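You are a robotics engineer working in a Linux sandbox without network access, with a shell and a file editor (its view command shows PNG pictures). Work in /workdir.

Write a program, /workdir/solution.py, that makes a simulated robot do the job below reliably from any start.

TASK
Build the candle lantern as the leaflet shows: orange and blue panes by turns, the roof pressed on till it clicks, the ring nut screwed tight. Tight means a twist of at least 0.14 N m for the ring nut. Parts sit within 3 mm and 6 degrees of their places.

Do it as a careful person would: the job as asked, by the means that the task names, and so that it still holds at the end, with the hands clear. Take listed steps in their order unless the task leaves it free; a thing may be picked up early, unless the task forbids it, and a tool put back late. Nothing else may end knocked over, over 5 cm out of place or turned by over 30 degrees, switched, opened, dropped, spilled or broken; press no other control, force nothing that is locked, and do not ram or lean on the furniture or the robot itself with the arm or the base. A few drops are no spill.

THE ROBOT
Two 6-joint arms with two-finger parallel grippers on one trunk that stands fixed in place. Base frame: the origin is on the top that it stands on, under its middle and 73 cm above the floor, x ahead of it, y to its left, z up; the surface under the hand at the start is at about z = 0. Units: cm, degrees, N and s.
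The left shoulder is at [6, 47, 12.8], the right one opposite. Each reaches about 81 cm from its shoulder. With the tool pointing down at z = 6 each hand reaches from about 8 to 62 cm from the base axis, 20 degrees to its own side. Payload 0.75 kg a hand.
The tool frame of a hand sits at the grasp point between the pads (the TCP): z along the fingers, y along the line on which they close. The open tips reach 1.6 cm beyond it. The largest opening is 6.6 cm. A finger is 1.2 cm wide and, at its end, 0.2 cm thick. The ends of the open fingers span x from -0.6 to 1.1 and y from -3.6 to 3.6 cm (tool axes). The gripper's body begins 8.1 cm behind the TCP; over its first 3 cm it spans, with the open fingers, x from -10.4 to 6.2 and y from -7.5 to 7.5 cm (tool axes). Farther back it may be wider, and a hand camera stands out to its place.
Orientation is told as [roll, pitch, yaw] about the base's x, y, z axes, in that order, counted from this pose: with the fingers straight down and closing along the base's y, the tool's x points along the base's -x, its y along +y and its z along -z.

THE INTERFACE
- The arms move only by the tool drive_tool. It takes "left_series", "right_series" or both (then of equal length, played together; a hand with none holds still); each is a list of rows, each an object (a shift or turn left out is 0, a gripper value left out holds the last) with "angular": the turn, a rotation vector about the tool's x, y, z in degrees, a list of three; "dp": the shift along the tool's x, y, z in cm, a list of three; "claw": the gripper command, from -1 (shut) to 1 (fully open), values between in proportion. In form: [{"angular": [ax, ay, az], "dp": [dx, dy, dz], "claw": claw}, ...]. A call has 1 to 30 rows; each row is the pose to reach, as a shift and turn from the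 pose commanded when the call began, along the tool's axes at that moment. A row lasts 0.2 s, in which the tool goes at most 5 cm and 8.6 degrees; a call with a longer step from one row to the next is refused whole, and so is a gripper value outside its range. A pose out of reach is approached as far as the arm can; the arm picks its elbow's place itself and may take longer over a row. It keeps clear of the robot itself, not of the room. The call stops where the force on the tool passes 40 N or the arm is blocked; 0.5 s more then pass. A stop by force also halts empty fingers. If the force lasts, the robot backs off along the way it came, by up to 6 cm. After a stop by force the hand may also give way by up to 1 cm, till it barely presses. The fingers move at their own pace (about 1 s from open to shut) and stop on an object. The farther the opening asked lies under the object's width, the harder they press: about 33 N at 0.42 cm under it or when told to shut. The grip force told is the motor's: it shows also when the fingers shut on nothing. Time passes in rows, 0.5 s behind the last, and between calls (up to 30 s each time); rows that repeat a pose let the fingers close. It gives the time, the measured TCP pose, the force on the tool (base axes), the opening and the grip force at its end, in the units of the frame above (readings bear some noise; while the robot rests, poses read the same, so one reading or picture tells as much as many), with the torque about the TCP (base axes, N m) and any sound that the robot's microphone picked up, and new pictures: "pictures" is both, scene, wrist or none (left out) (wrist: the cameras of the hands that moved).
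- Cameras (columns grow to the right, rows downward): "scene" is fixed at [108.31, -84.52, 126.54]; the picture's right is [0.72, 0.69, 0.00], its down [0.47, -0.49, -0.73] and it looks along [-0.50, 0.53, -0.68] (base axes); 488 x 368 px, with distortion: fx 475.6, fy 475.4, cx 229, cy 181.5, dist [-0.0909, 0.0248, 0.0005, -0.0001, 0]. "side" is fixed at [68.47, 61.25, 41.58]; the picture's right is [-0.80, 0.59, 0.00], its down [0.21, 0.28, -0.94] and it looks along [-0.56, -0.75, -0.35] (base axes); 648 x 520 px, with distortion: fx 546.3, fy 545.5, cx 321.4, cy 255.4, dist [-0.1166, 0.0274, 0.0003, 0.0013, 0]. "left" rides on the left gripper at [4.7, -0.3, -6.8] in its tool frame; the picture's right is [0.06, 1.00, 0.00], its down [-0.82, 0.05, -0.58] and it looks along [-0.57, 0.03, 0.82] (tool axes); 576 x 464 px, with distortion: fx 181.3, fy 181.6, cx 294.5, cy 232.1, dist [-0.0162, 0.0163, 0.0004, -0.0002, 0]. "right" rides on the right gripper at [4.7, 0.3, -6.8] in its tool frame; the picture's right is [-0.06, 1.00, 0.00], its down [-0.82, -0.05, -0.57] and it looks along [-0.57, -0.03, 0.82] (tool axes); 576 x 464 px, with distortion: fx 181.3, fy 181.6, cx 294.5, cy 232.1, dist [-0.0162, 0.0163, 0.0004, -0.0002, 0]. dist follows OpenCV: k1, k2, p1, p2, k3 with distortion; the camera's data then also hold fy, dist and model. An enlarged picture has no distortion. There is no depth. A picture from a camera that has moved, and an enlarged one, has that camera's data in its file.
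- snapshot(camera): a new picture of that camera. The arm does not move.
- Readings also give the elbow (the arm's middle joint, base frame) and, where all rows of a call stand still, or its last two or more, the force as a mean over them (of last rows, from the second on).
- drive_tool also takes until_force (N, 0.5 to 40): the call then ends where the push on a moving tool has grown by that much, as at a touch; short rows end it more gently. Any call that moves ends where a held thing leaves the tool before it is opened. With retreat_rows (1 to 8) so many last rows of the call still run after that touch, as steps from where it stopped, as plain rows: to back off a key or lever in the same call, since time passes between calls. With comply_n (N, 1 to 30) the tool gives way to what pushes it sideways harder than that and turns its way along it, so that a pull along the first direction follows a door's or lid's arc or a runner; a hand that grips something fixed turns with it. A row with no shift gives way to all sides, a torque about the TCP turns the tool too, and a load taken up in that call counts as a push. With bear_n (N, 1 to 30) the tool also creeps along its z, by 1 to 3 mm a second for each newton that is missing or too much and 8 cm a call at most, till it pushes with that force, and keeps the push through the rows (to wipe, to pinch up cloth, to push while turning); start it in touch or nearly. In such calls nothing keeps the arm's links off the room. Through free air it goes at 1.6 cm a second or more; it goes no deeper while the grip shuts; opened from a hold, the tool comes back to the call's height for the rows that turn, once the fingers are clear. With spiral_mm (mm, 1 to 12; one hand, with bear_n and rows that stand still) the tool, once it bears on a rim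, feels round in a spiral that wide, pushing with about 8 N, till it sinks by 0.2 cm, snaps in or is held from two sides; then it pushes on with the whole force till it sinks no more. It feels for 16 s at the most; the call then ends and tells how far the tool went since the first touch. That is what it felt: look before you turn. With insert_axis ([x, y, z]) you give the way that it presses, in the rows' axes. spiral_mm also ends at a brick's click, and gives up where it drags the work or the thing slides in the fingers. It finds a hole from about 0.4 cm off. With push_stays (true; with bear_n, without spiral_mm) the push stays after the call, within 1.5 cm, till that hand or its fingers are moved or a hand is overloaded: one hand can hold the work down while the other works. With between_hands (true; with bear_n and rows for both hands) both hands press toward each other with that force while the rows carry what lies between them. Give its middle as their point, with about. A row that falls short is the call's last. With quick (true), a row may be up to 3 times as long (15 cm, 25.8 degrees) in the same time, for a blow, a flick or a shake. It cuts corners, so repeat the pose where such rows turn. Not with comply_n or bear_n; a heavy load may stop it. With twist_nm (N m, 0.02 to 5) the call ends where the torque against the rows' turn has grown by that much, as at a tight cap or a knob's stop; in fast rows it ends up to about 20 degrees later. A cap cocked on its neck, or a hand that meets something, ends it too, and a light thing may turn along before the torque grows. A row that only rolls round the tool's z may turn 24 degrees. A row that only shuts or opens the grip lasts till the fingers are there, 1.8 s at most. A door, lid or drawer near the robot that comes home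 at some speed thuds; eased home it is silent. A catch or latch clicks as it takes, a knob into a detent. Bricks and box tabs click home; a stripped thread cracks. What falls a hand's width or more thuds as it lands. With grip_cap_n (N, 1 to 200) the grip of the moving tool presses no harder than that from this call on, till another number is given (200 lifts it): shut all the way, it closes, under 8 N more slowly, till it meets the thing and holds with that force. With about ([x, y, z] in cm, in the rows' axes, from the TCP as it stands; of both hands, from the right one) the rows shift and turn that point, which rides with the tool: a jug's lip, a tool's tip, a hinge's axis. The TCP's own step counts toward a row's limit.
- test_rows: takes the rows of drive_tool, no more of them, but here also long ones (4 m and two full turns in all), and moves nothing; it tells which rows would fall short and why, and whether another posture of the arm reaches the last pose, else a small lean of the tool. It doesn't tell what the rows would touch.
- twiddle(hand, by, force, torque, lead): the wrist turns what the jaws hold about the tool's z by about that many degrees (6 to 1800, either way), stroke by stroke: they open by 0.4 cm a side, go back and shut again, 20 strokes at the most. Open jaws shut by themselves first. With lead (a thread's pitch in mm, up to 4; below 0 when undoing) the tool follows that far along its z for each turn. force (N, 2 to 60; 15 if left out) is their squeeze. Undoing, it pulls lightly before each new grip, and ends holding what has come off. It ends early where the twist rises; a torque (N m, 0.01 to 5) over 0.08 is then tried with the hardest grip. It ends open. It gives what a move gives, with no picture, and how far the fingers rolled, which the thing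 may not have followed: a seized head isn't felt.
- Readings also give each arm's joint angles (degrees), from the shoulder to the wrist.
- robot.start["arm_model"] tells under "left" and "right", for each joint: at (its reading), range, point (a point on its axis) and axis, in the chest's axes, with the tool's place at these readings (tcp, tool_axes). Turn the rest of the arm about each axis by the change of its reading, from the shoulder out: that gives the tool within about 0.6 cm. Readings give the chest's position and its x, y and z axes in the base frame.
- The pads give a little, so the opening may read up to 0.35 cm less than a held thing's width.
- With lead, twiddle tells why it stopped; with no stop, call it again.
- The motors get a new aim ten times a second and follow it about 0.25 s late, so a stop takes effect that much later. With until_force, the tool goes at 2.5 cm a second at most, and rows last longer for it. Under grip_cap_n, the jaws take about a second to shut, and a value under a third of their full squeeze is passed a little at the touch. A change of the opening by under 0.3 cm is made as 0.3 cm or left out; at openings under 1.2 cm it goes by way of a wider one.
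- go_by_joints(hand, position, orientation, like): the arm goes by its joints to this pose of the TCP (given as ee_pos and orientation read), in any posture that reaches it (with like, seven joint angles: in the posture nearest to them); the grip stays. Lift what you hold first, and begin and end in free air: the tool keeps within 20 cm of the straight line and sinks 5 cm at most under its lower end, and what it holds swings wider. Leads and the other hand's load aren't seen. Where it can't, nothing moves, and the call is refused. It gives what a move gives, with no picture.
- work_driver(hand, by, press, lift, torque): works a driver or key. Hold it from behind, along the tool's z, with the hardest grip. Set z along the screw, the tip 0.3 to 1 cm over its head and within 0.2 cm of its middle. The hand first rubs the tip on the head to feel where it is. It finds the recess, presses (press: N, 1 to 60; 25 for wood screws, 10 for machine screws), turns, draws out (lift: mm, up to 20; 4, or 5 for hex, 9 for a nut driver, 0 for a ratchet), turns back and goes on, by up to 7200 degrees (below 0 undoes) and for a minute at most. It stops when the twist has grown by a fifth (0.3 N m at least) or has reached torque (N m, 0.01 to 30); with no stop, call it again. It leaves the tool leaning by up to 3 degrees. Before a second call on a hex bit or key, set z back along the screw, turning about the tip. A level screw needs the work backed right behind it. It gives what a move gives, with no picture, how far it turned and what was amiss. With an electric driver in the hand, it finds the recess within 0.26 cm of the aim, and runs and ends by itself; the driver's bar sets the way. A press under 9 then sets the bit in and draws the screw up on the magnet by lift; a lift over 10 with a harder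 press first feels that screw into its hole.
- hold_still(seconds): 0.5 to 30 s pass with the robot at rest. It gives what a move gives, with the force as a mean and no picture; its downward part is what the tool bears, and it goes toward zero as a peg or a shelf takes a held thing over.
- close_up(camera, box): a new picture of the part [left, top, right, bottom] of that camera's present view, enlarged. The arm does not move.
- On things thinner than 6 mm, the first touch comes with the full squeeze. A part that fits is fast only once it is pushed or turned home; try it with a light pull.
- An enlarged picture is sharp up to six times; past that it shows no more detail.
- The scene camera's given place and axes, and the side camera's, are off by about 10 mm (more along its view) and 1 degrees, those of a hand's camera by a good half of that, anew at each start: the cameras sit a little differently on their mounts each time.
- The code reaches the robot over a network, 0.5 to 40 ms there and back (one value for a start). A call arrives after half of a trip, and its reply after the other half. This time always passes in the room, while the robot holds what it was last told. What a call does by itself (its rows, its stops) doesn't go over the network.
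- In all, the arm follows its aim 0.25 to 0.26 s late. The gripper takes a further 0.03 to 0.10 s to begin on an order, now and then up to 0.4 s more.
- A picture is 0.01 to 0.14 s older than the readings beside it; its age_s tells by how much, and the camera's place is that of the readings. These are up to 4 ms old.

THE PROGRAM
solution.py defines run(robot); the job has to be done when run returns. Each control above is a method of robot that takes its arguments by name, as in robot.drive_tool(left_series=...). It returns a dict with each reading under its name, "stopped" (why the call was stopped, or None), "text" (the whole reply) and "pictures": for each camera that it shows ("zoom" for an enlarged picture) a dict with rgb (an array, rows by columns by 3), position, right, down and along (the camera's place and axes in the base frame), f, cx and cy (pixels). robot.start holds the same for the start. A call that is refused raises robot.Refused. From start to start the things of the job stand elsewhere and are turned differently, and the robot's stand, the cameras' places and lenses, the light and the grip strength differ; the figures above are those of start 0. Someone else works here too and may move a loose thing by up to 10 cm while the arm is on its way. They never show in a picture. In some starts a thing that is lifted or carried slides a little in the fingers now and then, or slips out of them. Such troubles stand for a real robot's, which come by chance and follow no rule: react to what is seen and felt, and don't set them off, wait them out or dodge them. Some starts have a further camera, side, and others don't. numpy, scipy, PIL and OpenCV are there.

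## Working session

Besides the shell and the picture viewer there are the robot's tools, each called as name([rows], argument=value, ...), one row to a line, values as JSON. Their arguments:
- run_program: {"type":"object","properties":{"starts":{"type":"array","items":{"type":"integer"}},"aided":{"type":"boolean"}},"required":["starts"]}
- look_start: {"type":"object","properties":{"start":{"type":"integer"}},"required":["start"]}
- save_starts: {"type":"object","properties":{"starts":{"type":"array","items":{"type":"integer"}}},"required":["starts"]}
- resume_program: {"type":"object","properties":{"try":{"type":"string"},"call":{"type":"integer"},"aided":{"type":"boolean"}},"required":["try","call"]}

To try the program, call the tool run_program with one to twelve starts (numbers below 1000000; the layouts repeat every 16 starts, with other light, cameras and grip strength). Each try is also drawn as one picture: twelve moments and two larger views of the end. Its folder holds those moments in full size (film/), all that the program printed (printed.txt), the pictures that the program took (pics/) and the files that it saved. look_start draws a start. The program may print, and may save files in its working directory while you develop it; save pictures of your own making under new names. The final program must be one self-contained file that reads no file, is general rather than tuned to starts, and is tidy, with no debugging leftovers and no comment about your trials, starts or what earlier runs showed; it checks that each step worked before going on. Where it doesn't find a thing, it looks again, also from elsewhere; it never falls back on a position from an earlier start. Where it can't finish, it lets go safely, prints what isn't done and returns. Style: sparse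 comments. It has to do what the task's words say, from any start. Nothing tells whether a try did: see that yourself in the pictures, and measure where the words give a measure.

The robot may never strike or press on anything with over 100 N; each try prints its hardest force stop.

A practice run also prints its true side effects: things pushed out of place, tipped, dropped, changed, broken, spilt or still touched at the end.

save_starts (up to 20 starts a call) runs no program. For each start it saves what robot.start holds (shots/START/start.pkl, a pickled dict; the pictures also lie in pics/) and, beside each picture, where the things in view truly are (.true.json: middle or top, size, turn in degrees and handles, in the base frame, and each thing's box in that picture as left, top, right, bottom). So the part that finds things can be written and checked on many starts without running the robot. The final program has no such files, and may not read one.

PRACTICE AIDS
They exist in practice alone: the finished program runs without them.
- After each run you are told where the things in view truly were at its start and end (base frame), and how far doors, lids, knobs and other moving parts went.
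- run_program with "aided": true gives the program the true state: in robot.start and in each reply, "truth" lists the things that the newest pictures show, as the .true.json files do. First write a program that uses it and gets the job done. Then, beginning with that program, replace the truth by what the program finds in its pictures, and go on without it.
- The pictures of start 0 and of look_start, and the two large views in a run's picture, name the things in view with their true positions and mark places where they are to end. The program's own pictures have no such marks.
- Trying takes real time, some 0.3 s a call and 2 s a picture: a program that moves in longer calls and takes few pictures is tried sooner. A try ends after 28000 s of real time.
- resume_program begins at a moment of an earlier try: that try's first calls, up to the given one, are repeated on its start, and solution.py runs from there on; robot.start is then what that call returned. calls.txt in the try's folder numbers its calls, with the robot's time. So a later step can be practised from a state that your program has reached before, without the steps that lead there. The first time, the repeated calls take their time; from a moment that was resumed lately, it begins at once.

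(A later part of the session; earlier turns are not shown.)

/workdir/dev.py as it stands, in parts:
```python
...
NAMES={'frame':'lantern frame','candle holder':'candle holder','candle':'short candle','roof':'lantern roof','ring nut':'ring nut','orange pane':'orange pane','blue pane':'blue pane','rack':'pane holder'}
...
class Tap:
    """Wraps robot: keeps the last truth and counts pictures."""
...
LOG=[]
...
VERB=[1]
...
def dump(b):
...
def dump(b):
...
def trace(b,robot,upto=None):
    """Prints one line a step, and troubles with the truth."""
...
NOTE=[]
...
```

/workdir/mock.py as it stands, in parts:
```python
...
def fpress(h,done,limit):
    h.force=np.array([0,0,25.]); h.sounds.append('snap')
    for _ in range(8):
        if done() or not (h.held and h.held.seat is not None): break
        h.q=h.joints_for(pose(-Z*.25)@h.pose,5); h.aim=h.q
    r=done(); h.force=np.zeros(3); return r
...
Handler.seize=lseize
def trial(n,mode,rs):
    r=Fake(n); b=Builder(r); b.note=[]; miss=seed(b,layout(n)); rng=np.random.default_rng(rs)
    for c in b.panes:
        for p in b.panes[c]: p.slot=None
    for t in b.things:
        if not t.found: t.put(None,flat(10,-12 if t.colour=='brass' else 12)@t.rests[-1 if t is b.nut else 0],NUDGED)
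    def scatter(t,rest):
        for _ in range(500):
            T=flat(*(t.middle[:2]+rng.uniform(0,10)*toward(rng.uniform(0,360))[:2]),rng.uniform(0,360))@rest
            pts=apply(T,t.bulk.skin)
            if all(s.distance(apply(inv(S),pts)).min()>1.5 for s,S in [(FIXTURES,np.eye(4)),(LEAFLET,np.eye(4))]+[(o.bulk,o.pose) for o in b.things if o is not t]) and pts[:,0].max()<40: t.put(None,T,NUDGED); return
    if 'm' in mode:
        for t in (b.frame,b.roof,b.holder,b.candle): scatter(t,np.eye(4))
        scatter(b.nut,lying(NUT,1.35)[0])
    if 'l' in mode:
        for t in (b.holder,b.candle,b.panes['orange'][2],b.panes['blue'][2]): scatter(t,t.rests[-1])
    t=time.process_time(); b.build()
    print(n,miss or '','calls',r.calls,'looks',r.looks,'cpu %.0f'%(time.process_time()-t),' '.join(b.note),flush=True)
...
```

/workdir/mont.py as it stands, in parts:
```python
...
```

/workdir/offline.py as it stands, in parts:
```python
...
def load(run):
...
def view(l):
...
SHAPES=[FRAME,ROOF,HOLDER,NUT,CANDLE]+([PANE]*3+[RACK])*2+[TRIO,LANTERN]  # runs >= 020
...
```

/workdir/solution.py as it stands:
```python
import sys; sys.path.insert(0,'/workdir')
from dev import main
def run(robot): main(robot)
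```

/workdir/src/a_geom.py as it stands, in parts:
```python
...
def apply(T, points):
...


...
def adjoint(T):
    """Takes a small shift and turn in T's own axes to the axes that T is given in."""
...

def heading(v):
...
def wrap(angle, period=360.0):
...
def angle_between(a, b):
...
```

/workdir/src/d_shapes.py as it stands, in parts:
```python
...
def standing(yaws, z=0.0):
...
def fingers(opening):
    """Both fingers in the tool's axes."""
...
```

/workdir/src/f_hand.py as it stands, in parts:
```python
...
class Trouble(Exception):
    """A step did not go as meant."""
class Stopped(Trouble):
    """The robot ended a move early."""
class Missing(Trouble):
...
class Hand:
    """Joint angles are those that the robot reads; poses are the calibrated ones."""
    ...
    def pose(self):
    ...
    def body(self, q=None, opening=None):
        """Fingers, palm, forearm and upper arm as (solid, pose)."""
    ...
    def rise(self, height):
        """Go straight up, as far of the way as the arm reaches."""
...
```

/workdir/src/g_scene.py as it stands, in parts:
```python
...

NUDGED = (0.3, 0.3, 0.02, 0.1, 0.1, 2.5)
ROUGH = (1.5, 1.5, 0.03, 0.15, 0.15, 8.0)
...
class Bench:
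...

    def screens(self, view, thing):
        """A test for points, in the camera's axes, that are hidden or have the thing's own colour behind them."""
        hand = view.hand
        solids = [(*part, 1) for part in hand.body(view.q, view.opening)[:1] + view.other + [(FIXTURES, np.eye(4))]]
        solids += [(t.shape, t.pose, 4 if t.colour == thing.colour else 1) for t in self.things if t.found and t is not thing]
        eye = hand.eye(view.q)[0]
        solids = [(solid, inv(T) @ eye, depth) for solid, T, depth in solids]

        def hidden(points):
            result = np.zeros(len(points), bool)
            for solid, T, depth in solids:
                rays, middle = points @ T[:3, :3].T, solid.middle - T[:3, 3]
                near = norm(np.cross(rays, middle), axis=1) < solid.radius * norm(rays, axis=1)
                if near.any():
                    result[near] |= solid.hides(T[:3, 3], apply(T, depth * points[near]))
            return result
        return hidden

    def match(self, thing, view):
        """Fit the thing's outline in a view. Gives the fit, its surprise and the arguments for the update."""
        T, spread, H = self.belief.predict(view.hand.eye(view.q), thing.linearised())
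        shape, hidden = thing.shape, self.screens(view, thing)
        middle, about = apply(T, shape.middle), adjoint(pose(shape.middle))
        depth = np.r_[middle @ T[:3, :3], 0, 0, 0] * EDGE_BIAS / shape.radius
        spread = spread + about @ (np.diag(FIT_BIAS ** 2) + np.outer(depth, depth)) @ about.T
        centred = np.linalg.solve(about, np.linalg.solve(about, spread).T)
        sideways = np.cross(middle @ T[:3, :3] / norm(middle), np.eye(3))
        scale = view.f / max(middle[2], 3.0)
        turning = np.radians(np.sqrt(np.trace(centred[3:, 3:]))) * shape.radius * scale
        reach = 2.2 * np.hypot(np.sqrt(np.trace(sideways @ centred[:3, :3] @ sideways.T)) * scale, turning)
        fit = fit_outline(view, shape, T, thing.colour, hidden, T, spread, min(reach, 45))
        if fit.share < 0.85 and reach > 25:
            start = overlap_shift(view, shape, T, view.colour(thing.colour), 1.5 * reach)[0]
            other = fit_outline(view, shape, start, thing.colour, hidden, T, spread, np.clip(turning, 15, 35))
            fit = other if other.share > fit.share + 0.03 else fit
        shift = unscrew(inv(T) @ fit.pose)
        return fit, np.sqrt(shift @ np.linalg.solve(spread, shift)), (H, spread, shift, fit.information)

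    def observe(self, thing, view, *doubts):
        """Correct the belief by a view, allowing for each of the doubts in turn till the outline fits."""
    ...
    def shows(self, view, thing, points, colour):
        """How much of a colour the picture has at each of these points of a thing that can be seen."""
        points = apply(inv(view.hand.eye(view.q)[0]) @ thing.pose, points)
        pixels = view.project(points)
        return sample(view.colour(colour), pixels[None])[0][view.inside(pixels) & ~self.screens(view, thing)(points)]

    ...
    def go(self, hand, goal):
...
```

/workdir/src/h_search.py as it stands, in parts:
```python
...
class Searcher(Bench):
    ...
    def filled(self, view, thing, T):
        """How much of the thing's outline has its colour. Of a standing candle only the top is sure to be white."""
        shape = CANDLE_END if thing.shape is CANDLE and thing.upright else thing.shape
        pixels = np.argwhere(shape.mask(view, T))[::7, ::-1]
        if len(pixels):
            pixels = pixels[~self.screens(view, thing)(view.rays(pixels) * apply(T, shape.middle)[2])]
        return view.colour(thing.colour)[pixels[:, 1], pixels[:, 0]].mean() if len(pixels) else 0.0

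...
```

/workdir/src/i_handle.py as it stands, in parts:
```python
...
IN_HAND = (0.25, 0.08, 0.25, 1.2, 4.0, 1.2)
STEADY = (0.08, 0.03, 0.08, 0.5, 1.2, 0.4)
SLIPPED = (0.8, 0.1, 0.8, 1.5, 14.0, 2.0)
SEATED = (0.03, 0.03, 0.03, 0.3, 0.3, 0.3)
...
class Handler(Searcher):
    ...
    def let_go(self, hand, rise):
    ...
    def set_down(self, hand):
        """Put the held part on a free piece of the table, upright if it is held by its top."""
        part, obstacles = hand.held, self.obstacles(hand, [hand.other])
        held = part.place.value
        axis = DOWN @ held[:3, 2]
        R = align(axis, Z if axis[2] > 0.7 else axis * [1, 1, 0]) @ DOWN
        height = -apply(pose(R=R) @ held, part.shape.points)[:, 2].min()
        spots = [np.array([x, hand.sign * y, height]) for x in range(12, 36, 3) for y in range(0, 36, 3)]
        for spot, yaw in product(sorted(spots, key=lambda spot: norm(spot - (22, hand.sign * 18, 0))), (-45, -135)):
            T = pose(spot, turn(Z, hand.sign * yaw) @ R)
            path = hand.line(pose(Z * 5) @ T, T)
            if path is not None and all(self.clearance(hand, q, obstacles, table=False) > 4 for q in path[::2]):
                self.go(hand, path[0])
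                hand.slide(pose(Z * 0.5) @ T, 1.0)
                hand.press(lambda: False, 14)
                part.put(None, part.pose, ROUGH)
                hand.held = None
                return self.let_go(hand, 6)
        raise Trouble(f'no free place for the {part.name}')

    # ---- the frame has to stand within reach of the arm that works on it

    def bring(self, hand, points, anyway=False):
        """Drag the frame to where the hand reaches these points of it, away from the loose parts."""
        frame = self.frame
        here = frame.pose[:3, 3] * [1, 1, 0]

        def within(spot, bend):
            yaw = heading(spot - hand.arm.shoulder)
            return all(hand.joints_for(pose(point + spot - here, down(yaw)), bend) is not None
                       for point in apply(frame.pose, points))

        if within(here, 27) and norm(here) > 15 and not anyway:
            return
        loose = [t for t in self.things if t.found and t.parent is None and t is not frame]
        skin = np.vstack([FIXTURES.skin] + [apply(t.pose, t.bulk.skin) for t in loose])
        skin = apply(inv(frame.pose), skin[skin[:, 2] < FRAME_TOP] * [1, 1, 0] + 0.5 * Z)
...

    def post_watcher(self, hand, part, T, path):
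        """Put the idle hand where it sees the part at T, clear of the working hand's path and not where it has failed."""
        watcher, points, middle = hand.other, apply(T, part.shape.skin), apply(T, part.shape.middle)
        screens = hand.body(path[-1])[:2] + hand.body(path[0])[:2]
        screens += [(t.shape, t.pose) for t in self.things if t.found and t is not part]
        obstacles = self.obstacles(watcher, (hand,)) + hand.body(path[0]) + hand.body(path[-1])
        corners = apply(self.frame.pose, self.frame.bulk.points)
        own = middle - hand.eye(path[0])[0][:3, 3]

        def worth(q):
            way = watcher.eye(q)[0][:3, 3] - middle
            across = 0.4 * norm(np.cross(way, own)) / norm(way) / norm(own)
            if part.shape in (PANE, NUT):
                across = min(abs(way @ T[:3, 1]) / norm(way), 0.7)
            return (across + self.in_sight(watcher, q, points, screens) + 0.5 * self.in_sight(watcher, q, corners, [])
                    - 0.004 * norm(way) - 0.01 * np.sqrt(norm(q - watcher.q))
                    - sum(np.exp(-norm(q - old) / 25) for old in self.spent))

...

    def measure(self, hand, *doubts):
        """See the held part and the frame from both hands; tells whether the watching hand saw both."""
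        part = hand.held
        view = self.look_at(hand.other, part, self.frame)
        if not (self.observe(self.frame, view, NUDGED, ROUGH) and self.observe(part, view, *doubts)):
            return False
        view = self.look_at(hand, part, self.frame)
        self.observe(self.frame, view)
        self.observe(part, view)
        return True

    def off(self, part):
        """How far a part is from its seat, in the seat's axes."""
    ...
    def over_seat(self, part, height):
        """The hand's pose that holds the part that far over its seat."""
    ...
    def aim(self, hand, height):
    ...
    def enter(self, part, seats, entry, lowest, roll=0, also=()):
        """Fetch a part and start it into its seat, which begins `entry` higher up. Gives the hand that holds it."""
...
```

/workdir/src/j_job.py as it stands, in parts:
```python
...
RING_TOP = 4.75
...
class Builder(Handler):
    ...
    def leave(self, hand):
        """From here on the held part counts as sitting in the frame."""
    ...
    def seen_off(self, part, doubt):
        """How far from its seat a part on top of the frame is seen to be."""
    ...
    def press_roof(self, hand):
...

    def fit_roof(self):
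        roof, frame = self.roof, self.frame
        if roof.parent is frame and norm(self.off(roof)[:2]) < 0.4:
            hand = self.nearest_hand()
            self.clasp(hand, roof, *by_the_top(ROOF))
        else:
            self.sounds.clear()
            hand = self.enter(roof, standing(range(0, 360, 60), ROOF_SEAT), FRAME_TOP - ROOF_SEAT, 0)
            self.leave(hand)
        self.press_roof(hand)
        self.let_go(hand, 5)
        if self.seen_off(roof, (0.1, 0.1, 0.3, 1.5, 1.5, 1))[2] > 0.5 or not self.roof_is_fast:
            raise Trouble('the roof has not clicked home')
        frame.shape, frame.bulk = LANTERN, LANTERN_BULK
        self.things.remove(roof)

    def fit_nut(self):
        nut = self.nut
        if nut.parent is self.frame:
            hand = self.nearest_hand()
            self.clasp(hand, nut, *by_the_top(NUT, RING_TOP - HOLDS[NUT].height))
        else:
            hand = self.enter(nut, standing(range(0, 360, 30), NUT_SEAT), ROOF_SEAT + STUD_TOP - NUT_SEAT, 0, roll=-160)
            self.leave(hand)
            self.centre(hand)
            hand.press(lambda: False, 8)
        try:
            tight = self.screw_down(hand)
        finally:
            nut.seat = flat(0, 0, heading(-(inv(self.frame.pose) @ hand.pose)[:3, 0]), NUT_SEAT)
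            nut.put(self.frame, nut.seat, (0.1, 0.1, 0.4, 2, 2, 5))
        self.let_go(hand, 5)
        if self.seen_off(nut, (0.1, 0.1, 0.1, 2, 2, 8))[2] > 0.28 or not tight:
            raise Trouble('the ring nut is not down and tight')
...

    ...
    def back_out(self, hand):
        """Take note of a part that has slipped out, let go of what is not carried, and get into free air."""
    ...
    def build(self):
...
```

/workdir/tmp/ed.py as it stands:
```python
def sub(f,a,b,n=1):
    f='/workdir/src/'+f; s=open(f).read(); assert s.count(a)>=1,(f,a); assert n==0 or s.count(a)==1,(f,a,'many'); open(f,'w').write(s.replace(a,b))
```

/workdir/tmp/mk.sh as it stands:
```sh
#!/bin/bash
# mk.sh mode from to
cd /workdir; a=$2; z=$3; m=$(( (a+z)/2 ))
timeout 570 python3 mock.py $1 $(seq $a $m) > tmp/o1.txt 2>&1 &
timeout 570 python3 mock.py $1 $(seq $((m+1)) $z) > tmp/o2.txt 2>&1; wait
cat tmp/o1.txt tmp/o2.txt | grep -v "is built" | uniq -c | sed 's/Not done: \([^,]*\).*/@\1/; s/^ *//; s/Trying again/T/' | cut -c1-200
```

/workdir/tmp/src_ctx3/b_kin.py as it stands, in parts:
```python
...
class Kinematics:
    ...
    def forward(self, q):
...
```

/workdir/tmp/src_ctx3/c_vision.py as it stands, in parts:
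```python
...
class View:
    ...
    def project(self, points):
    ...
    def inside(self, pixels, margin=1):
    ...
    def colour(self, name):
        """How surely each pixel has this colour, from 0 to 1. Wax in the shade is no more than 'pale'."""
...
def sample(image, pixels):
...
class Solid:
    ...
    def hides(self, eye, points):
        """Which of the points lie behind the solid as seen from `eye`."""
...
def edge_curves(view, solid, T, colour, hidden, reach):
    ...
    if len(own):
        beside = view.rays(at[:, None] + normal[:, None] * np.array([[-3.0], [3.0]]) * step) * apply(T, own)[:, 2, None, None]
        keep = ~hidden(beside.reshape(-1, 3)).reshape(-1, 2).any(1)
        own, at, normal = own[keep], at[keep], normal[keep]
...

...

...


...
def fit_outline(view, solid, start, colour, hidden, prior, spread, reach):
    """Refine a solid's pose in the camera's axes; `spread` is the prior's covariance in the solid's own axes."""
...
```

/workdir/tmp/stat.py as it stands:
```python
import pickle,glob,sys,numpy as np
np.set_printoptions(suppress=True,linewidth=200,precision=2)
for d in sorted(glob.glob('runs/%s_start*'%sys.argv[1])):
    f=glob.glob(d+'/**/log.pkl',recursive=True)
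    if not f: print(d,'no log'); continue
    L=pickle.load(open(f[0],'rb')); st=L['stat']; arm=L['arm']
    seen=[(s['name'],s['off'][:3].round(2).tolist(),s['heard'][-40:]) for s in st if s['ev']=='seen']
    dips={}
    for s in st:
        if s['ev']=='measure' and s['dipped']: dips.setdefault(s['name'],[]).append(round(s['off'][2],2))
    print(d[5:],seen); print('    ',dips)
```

View /workdir/tmp/m.png

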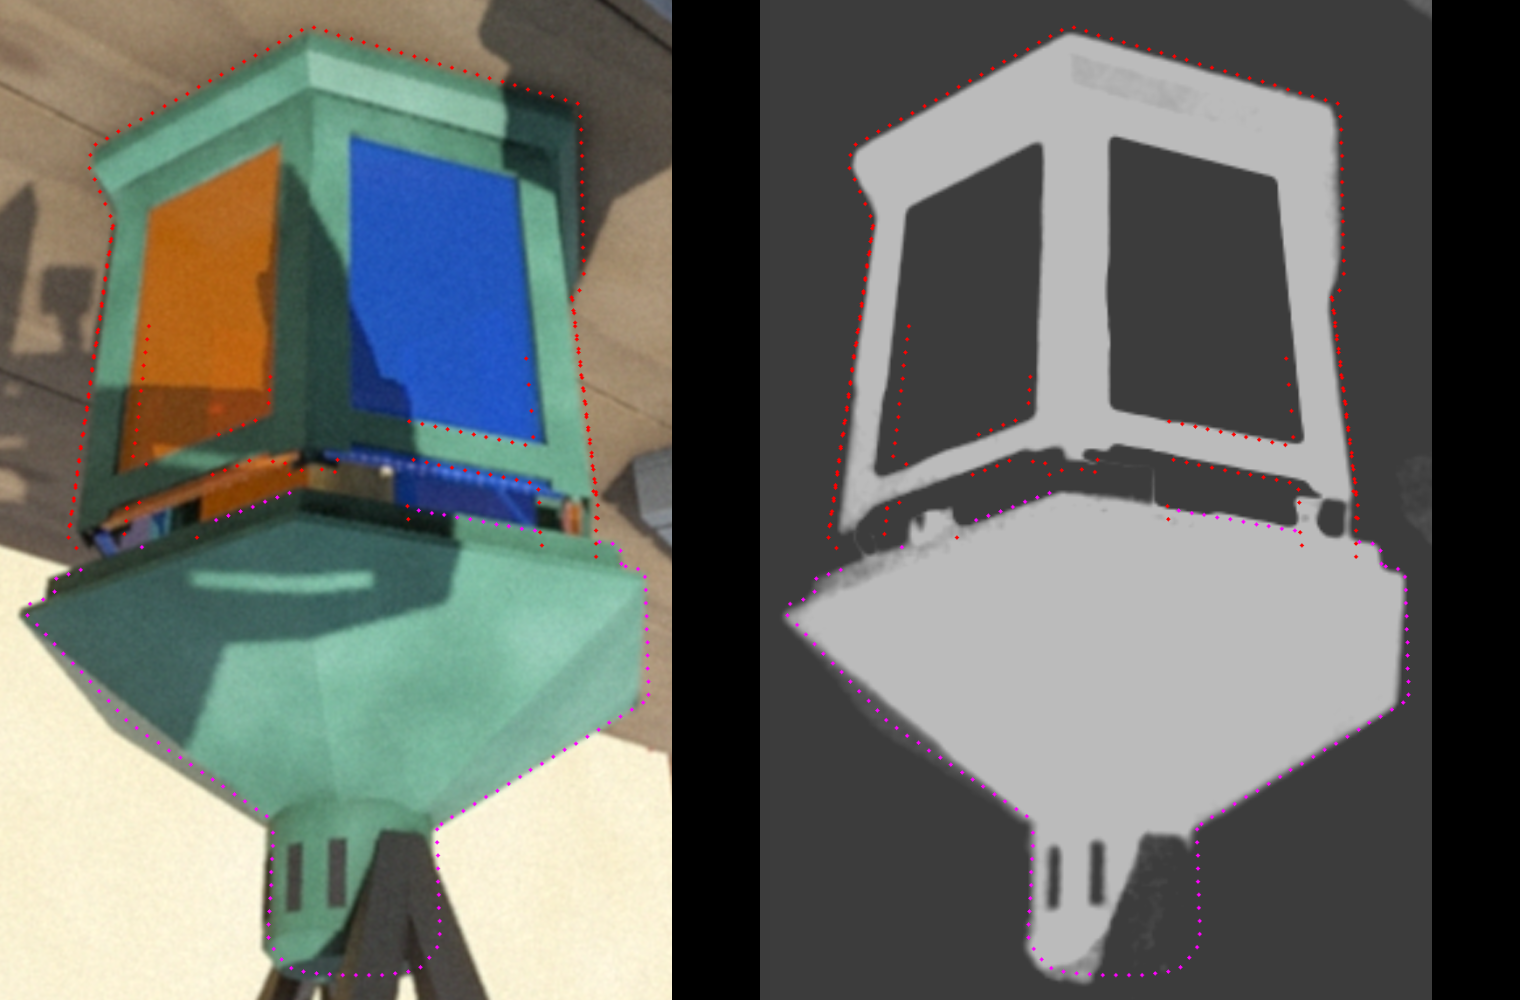

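```bash
cd /workdir && cp -r src tmp/src_030 && python3 - <<'E'
import sys; sys.path.insert(0,'tmp')
from ed import sub
s=open('src/g_scene.py').read()
a=s.index("    def screens(self"); z=s.index("    def match(self")
s=s[:a]+'''    def screens(self, view, thing):
        """A test for points that are hidden or have the thing's own colour behind them.

        It takes the points and the thing's pose in the camera's axes; what is fitted to the thing goes along with it.
        """
        hand, eye = view.hand, view.hand.eye(view.q)[0]
        others = [(t, 4 if t.colour == thing.colour else 1) for t in self.things if t.found and t is not thing]
        fixed = [(*part, 1) for part in hand.body(view.q, view.opening)[:1] + view.other + [(FIXTURES, np.eye(4))]]
        fixed += [(t.shape, t.pose, depth) for t, depth in others if t.parent is not thing]
        fixed = [(solid, inv(T) @ eye, depth) for solid, T, depth in fixed]

        def hidden(points, seen):
            result = np.zeros(len(points), bool)
            riding = [(t.shape, inv(seen @ t.place.value), depth) for t, depth in others if t.parent is thing]
            for solid, T, depth in fixed + riding:
                rays, middle = points @ T[:3, :3].T, solid.middle - T[:3, 3]
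                near = norm(np.cross(rays, middle), axis=1) < solid.radius * norm(rays, axis=1)
                if near.any():
                    result[near] |= solid.hides(T[:3, 3], apply(T, depth * points[near]))
            return result
        return hidden

'''+s[z:]
open('src/g_scene.py','w').write(s)
sub('g_scene.py',"""        points = apply(inv(view.hand.eye(view.q)[0]) @ thing.pose, points)
        pixels = view.project(points)
        return sample(view.colour(colour), pixels[None])[0][view.inside(pixels) & ~self.screens(view, thing)(points)]""",
"""        T = inv(view.hand.eye(view.q)[0]) @ thing.pose
        points = apply(T, points)
        pixels = view.project(points)
        return sample(view.colour(colour), pixels[None])[0][view.inside(pixels) & ~self.screens(view, thing)(points, T)]""")
sub('h_search.py',"(view.rays(pixels) * apply(T, shape.middle)[2])]","(view.rays(pixels) * apply(T, shape.middle)[2], T)]")
sub('c_vision.py',"keep = ~hidden(beside.reshape(-1, 3)).reshape","keep = ~hidden(beside.reshape(-1, 3), T).reshape")
E
cat > tmp/ev.py <<'E'
import sys; sys.path.insert(0,'/workdir')
from offline import *
import glob
def hider(l,idx,ride):
    F=l['things'][0]; eye=l['eye']
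    def kid(k): return k not in(0,8,12) and norm(l['things'][k][:2,3]-F[:2,3])<7 and (l['things'][k][2,3]<F[2,3]+5)
    sol=[(fingers(round(l['opening'],1)),l['tool'],1,False)]+[(SHAPES[k],S,4 if k==1 else 1,ride and kid(k)) for k,S in l['things'].items() if k!=idx]
    def hid(p,T):
        r=np.zeros(len(p),bool)
        for s,S,dd,rd in sol:
            M=inv(T@inv(F)@S) if rd else inv(S)@eye
            r|=s.hides(M[:3,3],apply(M,dd*p))
        return r
    return hid
def prior(l,doubt):
    F=l['things'][0]; A=adjoint(inv(F)@l['tool'])
    return np.diag(np.square(doubt))+2.5*A@np.diag(WOBBLE**2)@A.T
if __name__=='__main__':
  R=[]
  for dd in sorted(glob.glob('runs/023_start*')+glob.glob('runs/030_start*')):
    d=load(dd[5:]); L=d['log']
    v0=[s['v']-2 for s in d['stat'] if s['ev']=='measure' and s['name']=='roof'][0]
    l=L[v0]; v=view(l); T=inv(l['eye'])@l['things'][0]; out=[]
    way=l['eye'][:3,3]-l['things'][0][:3,3]; el=np.degrees(np.arctan2(way[2]-11,norm(way[:2]))); way[2]=0; way/=norm(way)
    for ride in(0,1):
        f=fit_outline(v,FRAME,T,'green',hider(l,0,ride),T,prior(l,NUDGED),25)
        m=apply(l['eye']@f.pose,Z*11)-apply(l['things'][0],Z*11); out+=[m@way,np.cross(way,m)[2],m[2],f.share]
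    R.append(out); print(dd[5:],'el %.0f'%el,np.round(out,2))
  R=np.array(R); print(R.mean(0),R.std(0))
E
python3 tmp/ev.py
```

```text
023_start16 el 27 [ 0.19 -0.01  0.15  0.98  0.04 -0.01  0.08  0.97]
023_start19 el 27 [ 0.2  -0.05  0.24  0.92  0.07 -0.05  0.18  0.98]
023_start21 el 28 [-0.08 -0.1  -0.03  0.94 -0.09 -0.08 -0.07  0.95]
023_start22 el 24 [-0.02  0.09 -0.03  0.97 -0.02  0.09 -0.03  0.97]
023_start23 el 25 [ 0.55 -0.05 -0.06  0.97  0.51 -0.07 -0.08  0.95]
023_start25 el 26 [-0.05 -0.07 -0.01  0.98 -0.03 -0.06  0.01  0.98]
023_start26 el 23 [ 0.31 -0.02  0.29  0.99  0.29 -0.03  0.3   0.99]
023_start27 el 22 [0.28 0.02 0.31 0.99 0.22 0.   0.3  1.  ]
023_start28 el 25 [ 0.13  0.04 -0.03  0.99  0.03  0.04 -0.08  0.99]
023_start29 el 26 [ 0.19 -0.02  0.21  0.99  0.15 -0.03  0.2   1.  ]
023_start30 el 28 [ 0.02 -0.03  0.    0.98  0.02 -0.03 -0.    0.97]
023_start31 el 29 [ 0.23 -0.13 -0.06  0.95  0.23 -0.13 -0.06  0.98]
030_start100 el 27 [ 0.15  0.09  0.04  0.99  0.03  0.09 -0.01  0.98]
030_start101 el 26 [-0.19  0.04  0.04  0.96 -0.18  0.07  0.04  0.97]
030_start102 el 24 [ 0.23  0.12 -0.3   0.85  0.21  0.12 -0.31  0.8 ]
030_start104 el 26 [-0.13  0.13 -0.01  0.95 -0.16  0.11 -0.03  0.96]
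030_start106 el 22 [0.3  0.03 0.25 0.98 0.31 0.02 0.26 0.99]
030_start107 el 27 [-0.05 -0.08  0.    0.97 -0.04 -0.08  0.    0.99]
030_start109 el 22 [ 0.53  0.1  -0.4   0.95  0.42  0.1  -0.43  0.91]
030_start23 el 24 [0.25 0.04 0.29 0.98 0.22 0.03 0.28 0.98]
[0.154 0.007 0.045 0.964 0.112 0.005 0.028 0.966] [0.196 0.072 0.184 0.033 0.182 0.072 0.187 0.043]
```

```bash
cd /workdir && cat > tmp/re.py <<'E'
import sys; sys.path.insert(0,'/workdir')
from offline import *
import glob
E={}
for dd in sorted(sum([glob.glob('runs/%s_start*'%r) for r in sys.argv[1:]],[])):
    d=load(dd[5:]); L=d['log']; row=[]
    for s in d['stat']:
        if s['ev']=='measure' and s['ok'] and not s['dipped'] and s['true'] is not None:
            l=L[s['v']-2]; way=l['eye'][:3,3]-s['F'][:3,3]; way[2]=0; way/=norm(way)
            shape={'roof':ROOF,'candle':CANDLE,'candle holder':HOLDER,'ring nut':NUT}.get(s['name'],PANE)
            mid=Z*{'roof':4.2,'ring nut':2.5,'candle':2.9}.get(s['name'],shape.middle[2])
            e=np.r_[(apply(s['P'],mid)-apply(s['F'],Z*5.8))[:2]-s['true'][:2],0]
            E.setdefault(s['name'][-4:],[]).append((e@way,np.cross(way,e)[2]))
            if s['name']=='roof': row.append('%.2f,%.2f'%E['roof'][-1])
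    print(dd[5:],row)
for k,e in E.items(): e=np.array(e); print(k,len(e),e.mean(0),e.std(0),np.abs(e).max(0))
E
python3 tmp/re.py 023 030
```

```text
Traceback (most recent call last):
  File "/workdir/tmp/re.py", line 2, in <module>
    from offline import *
  File "/workdir/offline.py", line 1, in <module>
    from dev import *
  File "/workdir/dev.py", line 2, in <module>
    import glob,pickle,time,sys,traceback
  File "/workdir/tmp/re.py", line 5, in <module>
    for dd in sorted(sum([glob.glob('runs/%s_start*'%r) for r in sys.argv[1:]],[])):
```

```bash
cd /workdir && mv tmp/re.py tmp/relerr.py; rm -f tmp/__pycache__/re.*; mv tmp/stat.py tmp/stats1.py; python3 tmp/relerr.py 023 030
```

```text
023_start16 ['-0.18,0.08']
023_start19 ['0.23,-0.03']
023_start21 ['0.09,0.04']
023_start22 ['-0.15,-0.04']
023_start23 ['-0.17,-0.17']
023_start25 ['-0.07,-0.06']
023_start26 ['0.37,-0.02', '-0.21,-0.05']
023_start27 ['0.39,-0.00', '-0.28,0.02']
023_start28 ['-0.01,-0.16']
023_start29 ['0.17,-0.05']
023_start30 ['-0.21,0.09']
023_start31 ['-0.11,-0.01']
030_start100 ['-0.01,-0.09']
030_start101 ['-0.09,-0.06']
030_start102 ['-0.43,-0.04']
030_start104 ['0.03,0.04']
030_start106 ['0.37,-0.02']
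030_start107 ['-0.22,-0.05']
030_start109 ['-1.00,-0.34', '-0.51,-0.10', '-0.23,-0.11']
030_start23 ['0.51,-0.05', '-0.16,-0.11']
lder 41 [ 0.    -0.015] [0.098 0.048] [0.561 0.11 ]
ndle 40 [0.007 0.012] [0.043 0.043] [0.085 0.105]
pane 122 [ 0.013 -0.007] [0.062 0.064] [0.266 0.183]
roof 25 [-0.076 -0.051] [0.316 0.086] [1.003 0.339]
 nut 20 [-0.087  0.003] [0.09  0.065] [0.303 0.162]
```

```bash
cd /workdir && python3 - <<'E'
import sys; sys.path.insert(0,'tmp')
from ed import sub
sub('g_scene.py',"NUDGED = (0.3,","UNTOUCHED = (0.03, 0.03, 0.01, 0.05, 0.05, 0.2)\nNUDGED = (0.3,")
sub('i_handle.py','''    def post_watcher(self, hand, part, T, path):
        """Put the idle hand where it sees the part at T, clear of the working hand's path and not where it has failed."""
''','''    def post_watcher(self, hand, part, T, path, again=False):
        """Put the idle hand where it sees the part at T, clear of the working hand's path and not where it has failed.

        It looks across the working hand's line of sight or, when posted again, across its own last one.
        """
''')
sub('i_handle.py',"own = middle - hand.eye(path[0])[0][:3, 3]","known = middle - (watcher.eye() if again else hand.eye(path[0]))[0][:3, 3]")
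sub('i_handle.py',"across = 0.4 * norm(np.cross(way, own)) / norm(way) / norm(own)","across = (1.5 if again else 0.4) * norm(np.cross(way, known)) / norm(way) / norm(known)")
sub('i_handle.py','''    def measure(self, hand, *doubts):''','''    def measure(self, hand, doubt, frame_doubt):''')
sub('i_handle.py',"self.observe(self.frame, view, NUDGED, ROUGH) and self.observe(part, view, *doubts)","self.observe(self.frame, view, frame_doubt, ROUGH) and self.observe(part, view, doubt, SLIPPED)")
s=open('src/i_handle.py').read()
a=s.index("        self.go(hand, path[0])\n        for _ in range(4):")
s=s[:a]+'''        self.go(hand, path[0])
        for _ in range(4):
            hovering = pose(Z * (entry + 0.6)) @ self.frame.pose @ part.seat
            self.post_watcher(hand, part, hovering, path)
            if self.measure(hand, IN_HAND, NUDGED):
                if angle_between(part.place.value[:3, 2], -Z) > (30 if part.shape is PANE else 10):
                    self.set_down(hand)
                    raise Missing(part)
                if part is self.roof:  # it hides the frame from the working hand's camera
                    self.post_watcher(hand, part, hovering, path, again=True)
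                    self.measure(hand, STEADY, UNTOUCHED)
                if self.off(part)[2] > entry + 3:
                    self.aim(hand, rise)
                    self.aim(hand, entry + 0.9)
                    self.measure(hand, STEADY, UNTOUCHED)
                self.aim(hand, entry + 0.5)
                hand.dip(self.over_seat(part, entry), part.place.value[:3, 3])
                self.measure(hand, STEADY, NUDGED)
                if self.off(part)[2] < entry - 0.24 and norm(self.off(part)[:2]) < 0.45:
                    return hand
                hand.rise(1.3)
            self.spent.append(hand.other.q)
        raise Trouble(f'the {part.name} does not go in')
'''
open('src/i_handle.py','w').write(s)
s=open('src/j_job.py').read()
a=s.index("    def fit_roof(self):"); z=s.index("    def fit_nut(self):")
s=s[:a]+'''    def fit_roof(self):
        roof, frame = self.roof, self.frame
        if not self.roof_is_fast:
            hand = self.enter(roof, standing(range(0, 360, 60), ROOF_SEAT), FRAME_TOP - ROOF_SEAT, 0)
            self.leave(hand)
            self.press_roof(hand)
            self.let_go(hand, 5)
        if not self.roof_is_fast:
            self.seen_off(roof, (0.5, 0.5, 0.4, 3, 3, 2))
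            raise Trouble('the roof has not clicked home')
        roof.put(frame, roof.seat, SEATED)
        frame.shape, frame.bulk = LANTERN, LANTERN_BULK
        self.things.remove(roof)

'''+s[z:]
open('src/j_job.py','w').write(s)
E
cat >> mock.py <<'E'
E
python3 - <<'E'
s=open('/workdir/mock.py').read()
s=s.replace("def trial(n,mode,rs):","""_post=Handler.post_watcher
def lpost(b,hand,part,T,path,again=False):
    w0=hand.other.eye()[0][:3,3]-T[:3,3]; _post(b,hand,part,T,path,again); w1=hand.other.eye()[0][:3,3]-T[:3,3]
    if again: b.note.append('sep%.0f/d%.0f'%(abs(wrap(heading(w1)-heading(w0),360)),norm(w1)))
Handler.post_watcher=lpost
def trial(n,mode,rs):""").replace("h.sounds.append('snap')","h.sounds.append('snap' if Hand.bench.roof.parent is Hand.bench.frame else '')")
open('/workdir/mock.py','w').write(s)
E
tmp/mk.sh - 0 15
```

```text
1 0  calls 311 looks 72 cpu 18 hold:r drag(20,-3) cand:l drag(19,5) roof:l sep58/d38 nut:r nut:l~50
1 1  calls 296 looks 70 cpu 18 hold:r cand:r drag(18,5) roof:l sep53/d40 nut:r nut:l~48
1 2  calls 312 looks 72 cpu 19 hold:r cand:l drag(19,-3) drag(18,4) roof:l sep89/d39 nut:r nut:l~44
1 3  calls 314 looks 72 cpu 18 hold:r drag(20,-3) cand:l drag(19,4) roof:l sep80/d38 nut:r nut:l~47
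1 4  calls 310 looks 72 cpu 19 hold:r cand:l drag(19,-4) drag(18,5) roof:l sep74/d33 nut:r nut:l~48
1 5  calls 314 looks 72 cpu 17 hold:r cand:l drag(26,-6) drag(19,6) roof:l sep48/d37 nut:r~19 nut:l~56
1 6  calls 293 looks 70 cpu 15 hold:r cand:r drag(29,10) roof:l sep61/d33 nut:r nut:l~51
1 7  calls 309 looks 72 cpu 19 hold:r cand:l drag(19,-3) drag(19,5) roof:l sep74/d36 nut:r nut:l~48
1 8  calls 313 looks 72 cpu 16 hold:r cand:l drag(24,-6) drag(25,8) roof:l sep66/d28 nut:r~32 nut:l~59
1 9  calls 326 looks 74 cpu 18 hold:r drag(20,-3) cand:l drag(19,-5) drag(18,5) roof:l sep65/d34 nut:r nut:l~54
1 10  calls 301 looks 70 cpu 18 hold:r cand:l drag(19,5) roof:l sep80/d38 nut:r nut:l~51
1 11  calls 312 looks 72 cpu 19 hold:r cand:l drag(21,-4) drag(19,5) roof:l sep84/d31 nut:r nut:l~50
1 T: the ring nut is not where it was.
1 12  calls 316 looks 74 cpu 18 hold:r cand:r drag(21,5) roof:l sep81/d31 nut:r~19 nut:r nut:l~49
1 13  calls 307 looks 72 cpu 18 hold:r cand:r drag(20,-4) drag(18,4) roof:l sep78/d31 nut:r~18 nut:l~53
1 T: no place from which to watch.
1 14  calls 299 looks 71 cpu 23 hold:r cand:r drag(19,5) roof:l sep93/d34 nut:r~11 nut:l~47
1 15  calls 326 looks 74 cpu 19 hold:r drag(20,-3) cand:l drag(19,-5) drag(19,5) roof:l sep54/d36 nut:r~11 nut:l~44
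```

```bash
cd /workdir && python3 - <<'E'
import sys; sys.path.insert(0,'tmp')
from ed import sub
sub('j_job.py',"""        if not self.roof_is_fast:
            hand = self.enter(roof""","""        if roof.parent is not frame or not self.roof_is_fast:
            self.sounds.clear()
            hand = self.enter(roof""")
E
cat > tmp/drop.py <<'E'
import sys; sys.path.insert(0,'/workdir')
import dev
from dev import *
import zlib
def truth_of(robot,name,b):
    r=robot.r.snapshot(camera='scene'); robot.calls+=1
    return [(t['centre'],t['foot_top_z'],t['tilt']) for t in r['truth'] if t['name']==NAMES[name] and not (name.endswith('pane') and t['tilt']<4)]
def run(robot):
    rng=np.random.default_rng(zlib.crc32(np.asarray(robot.start['pictures']['left']['rgb']).tobytes()))
    robot=Tap(robot); b=Builder(robot); VERB[0]=0; trace(b,robot)
    todo={id(p):1 for p in [b.holder,b.candle,b.panes['orange'][rng.integers(3)],b.panes['blue'][rng.integers(3)],b.roof,b.nut]}
    _send=Hand.send; gone={}
    def send(h,commands,**kw):
        p=h.held
        if p is not None and id(p) in todo and len(commands)>3:
            at=gone.setdefault(id(p),[rng.uniform(2,28)]); last=h.q
            for k,c in enumerate(commands):
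                at[0]-=norm(h.arm.forward(c)[:3,3]-h.arm.forward(last)[:3,3]); last=c
                if at[0]<0:
                    del todo[id(p)]; _send(h,list(commands[:k+1]))
                    here=h.pose[:3,3].round(1); claw=h.claw; h.claw=(h.width+0.7)/3.3-1; _send(h,[h.aim]*4); h.claw=claw; _send(h,[h.aim]*7); _send(h,[h.aim]*7)
                    print('DROP',p.name,'from',here,'->',truth_of(robot,p.name,b),'c%d v%d'%(robot.calls,len(LOG)))
                    raise Stopped('slip')
        return _send(h,commands,**kw)
    Hand.send=send
    _p=b.persist
    def persist(step,*a):
        try: _p(step,*a)
        except Trouble as t:
            print('FAILED',t,'c%d v%d'%(robot.calls,len(LOG)))
            if not a: raise
            for h in b.hands:
                b.back_out(h)
                if h.held: b.set_down(h)
            if a[0] in b.things and not a[0].found: b.things.remove(a[0])
    b.persist=persist
    try: b.build()
    except Exception: traceback.print_exc(file=sys.stdout,limit=-3)
    print(' | '.join(NOTE),'cpu %.0f'%time.process_time()); dump(b)
E
cp tmp/drop.py solution.py
```

```text
(no output)
```

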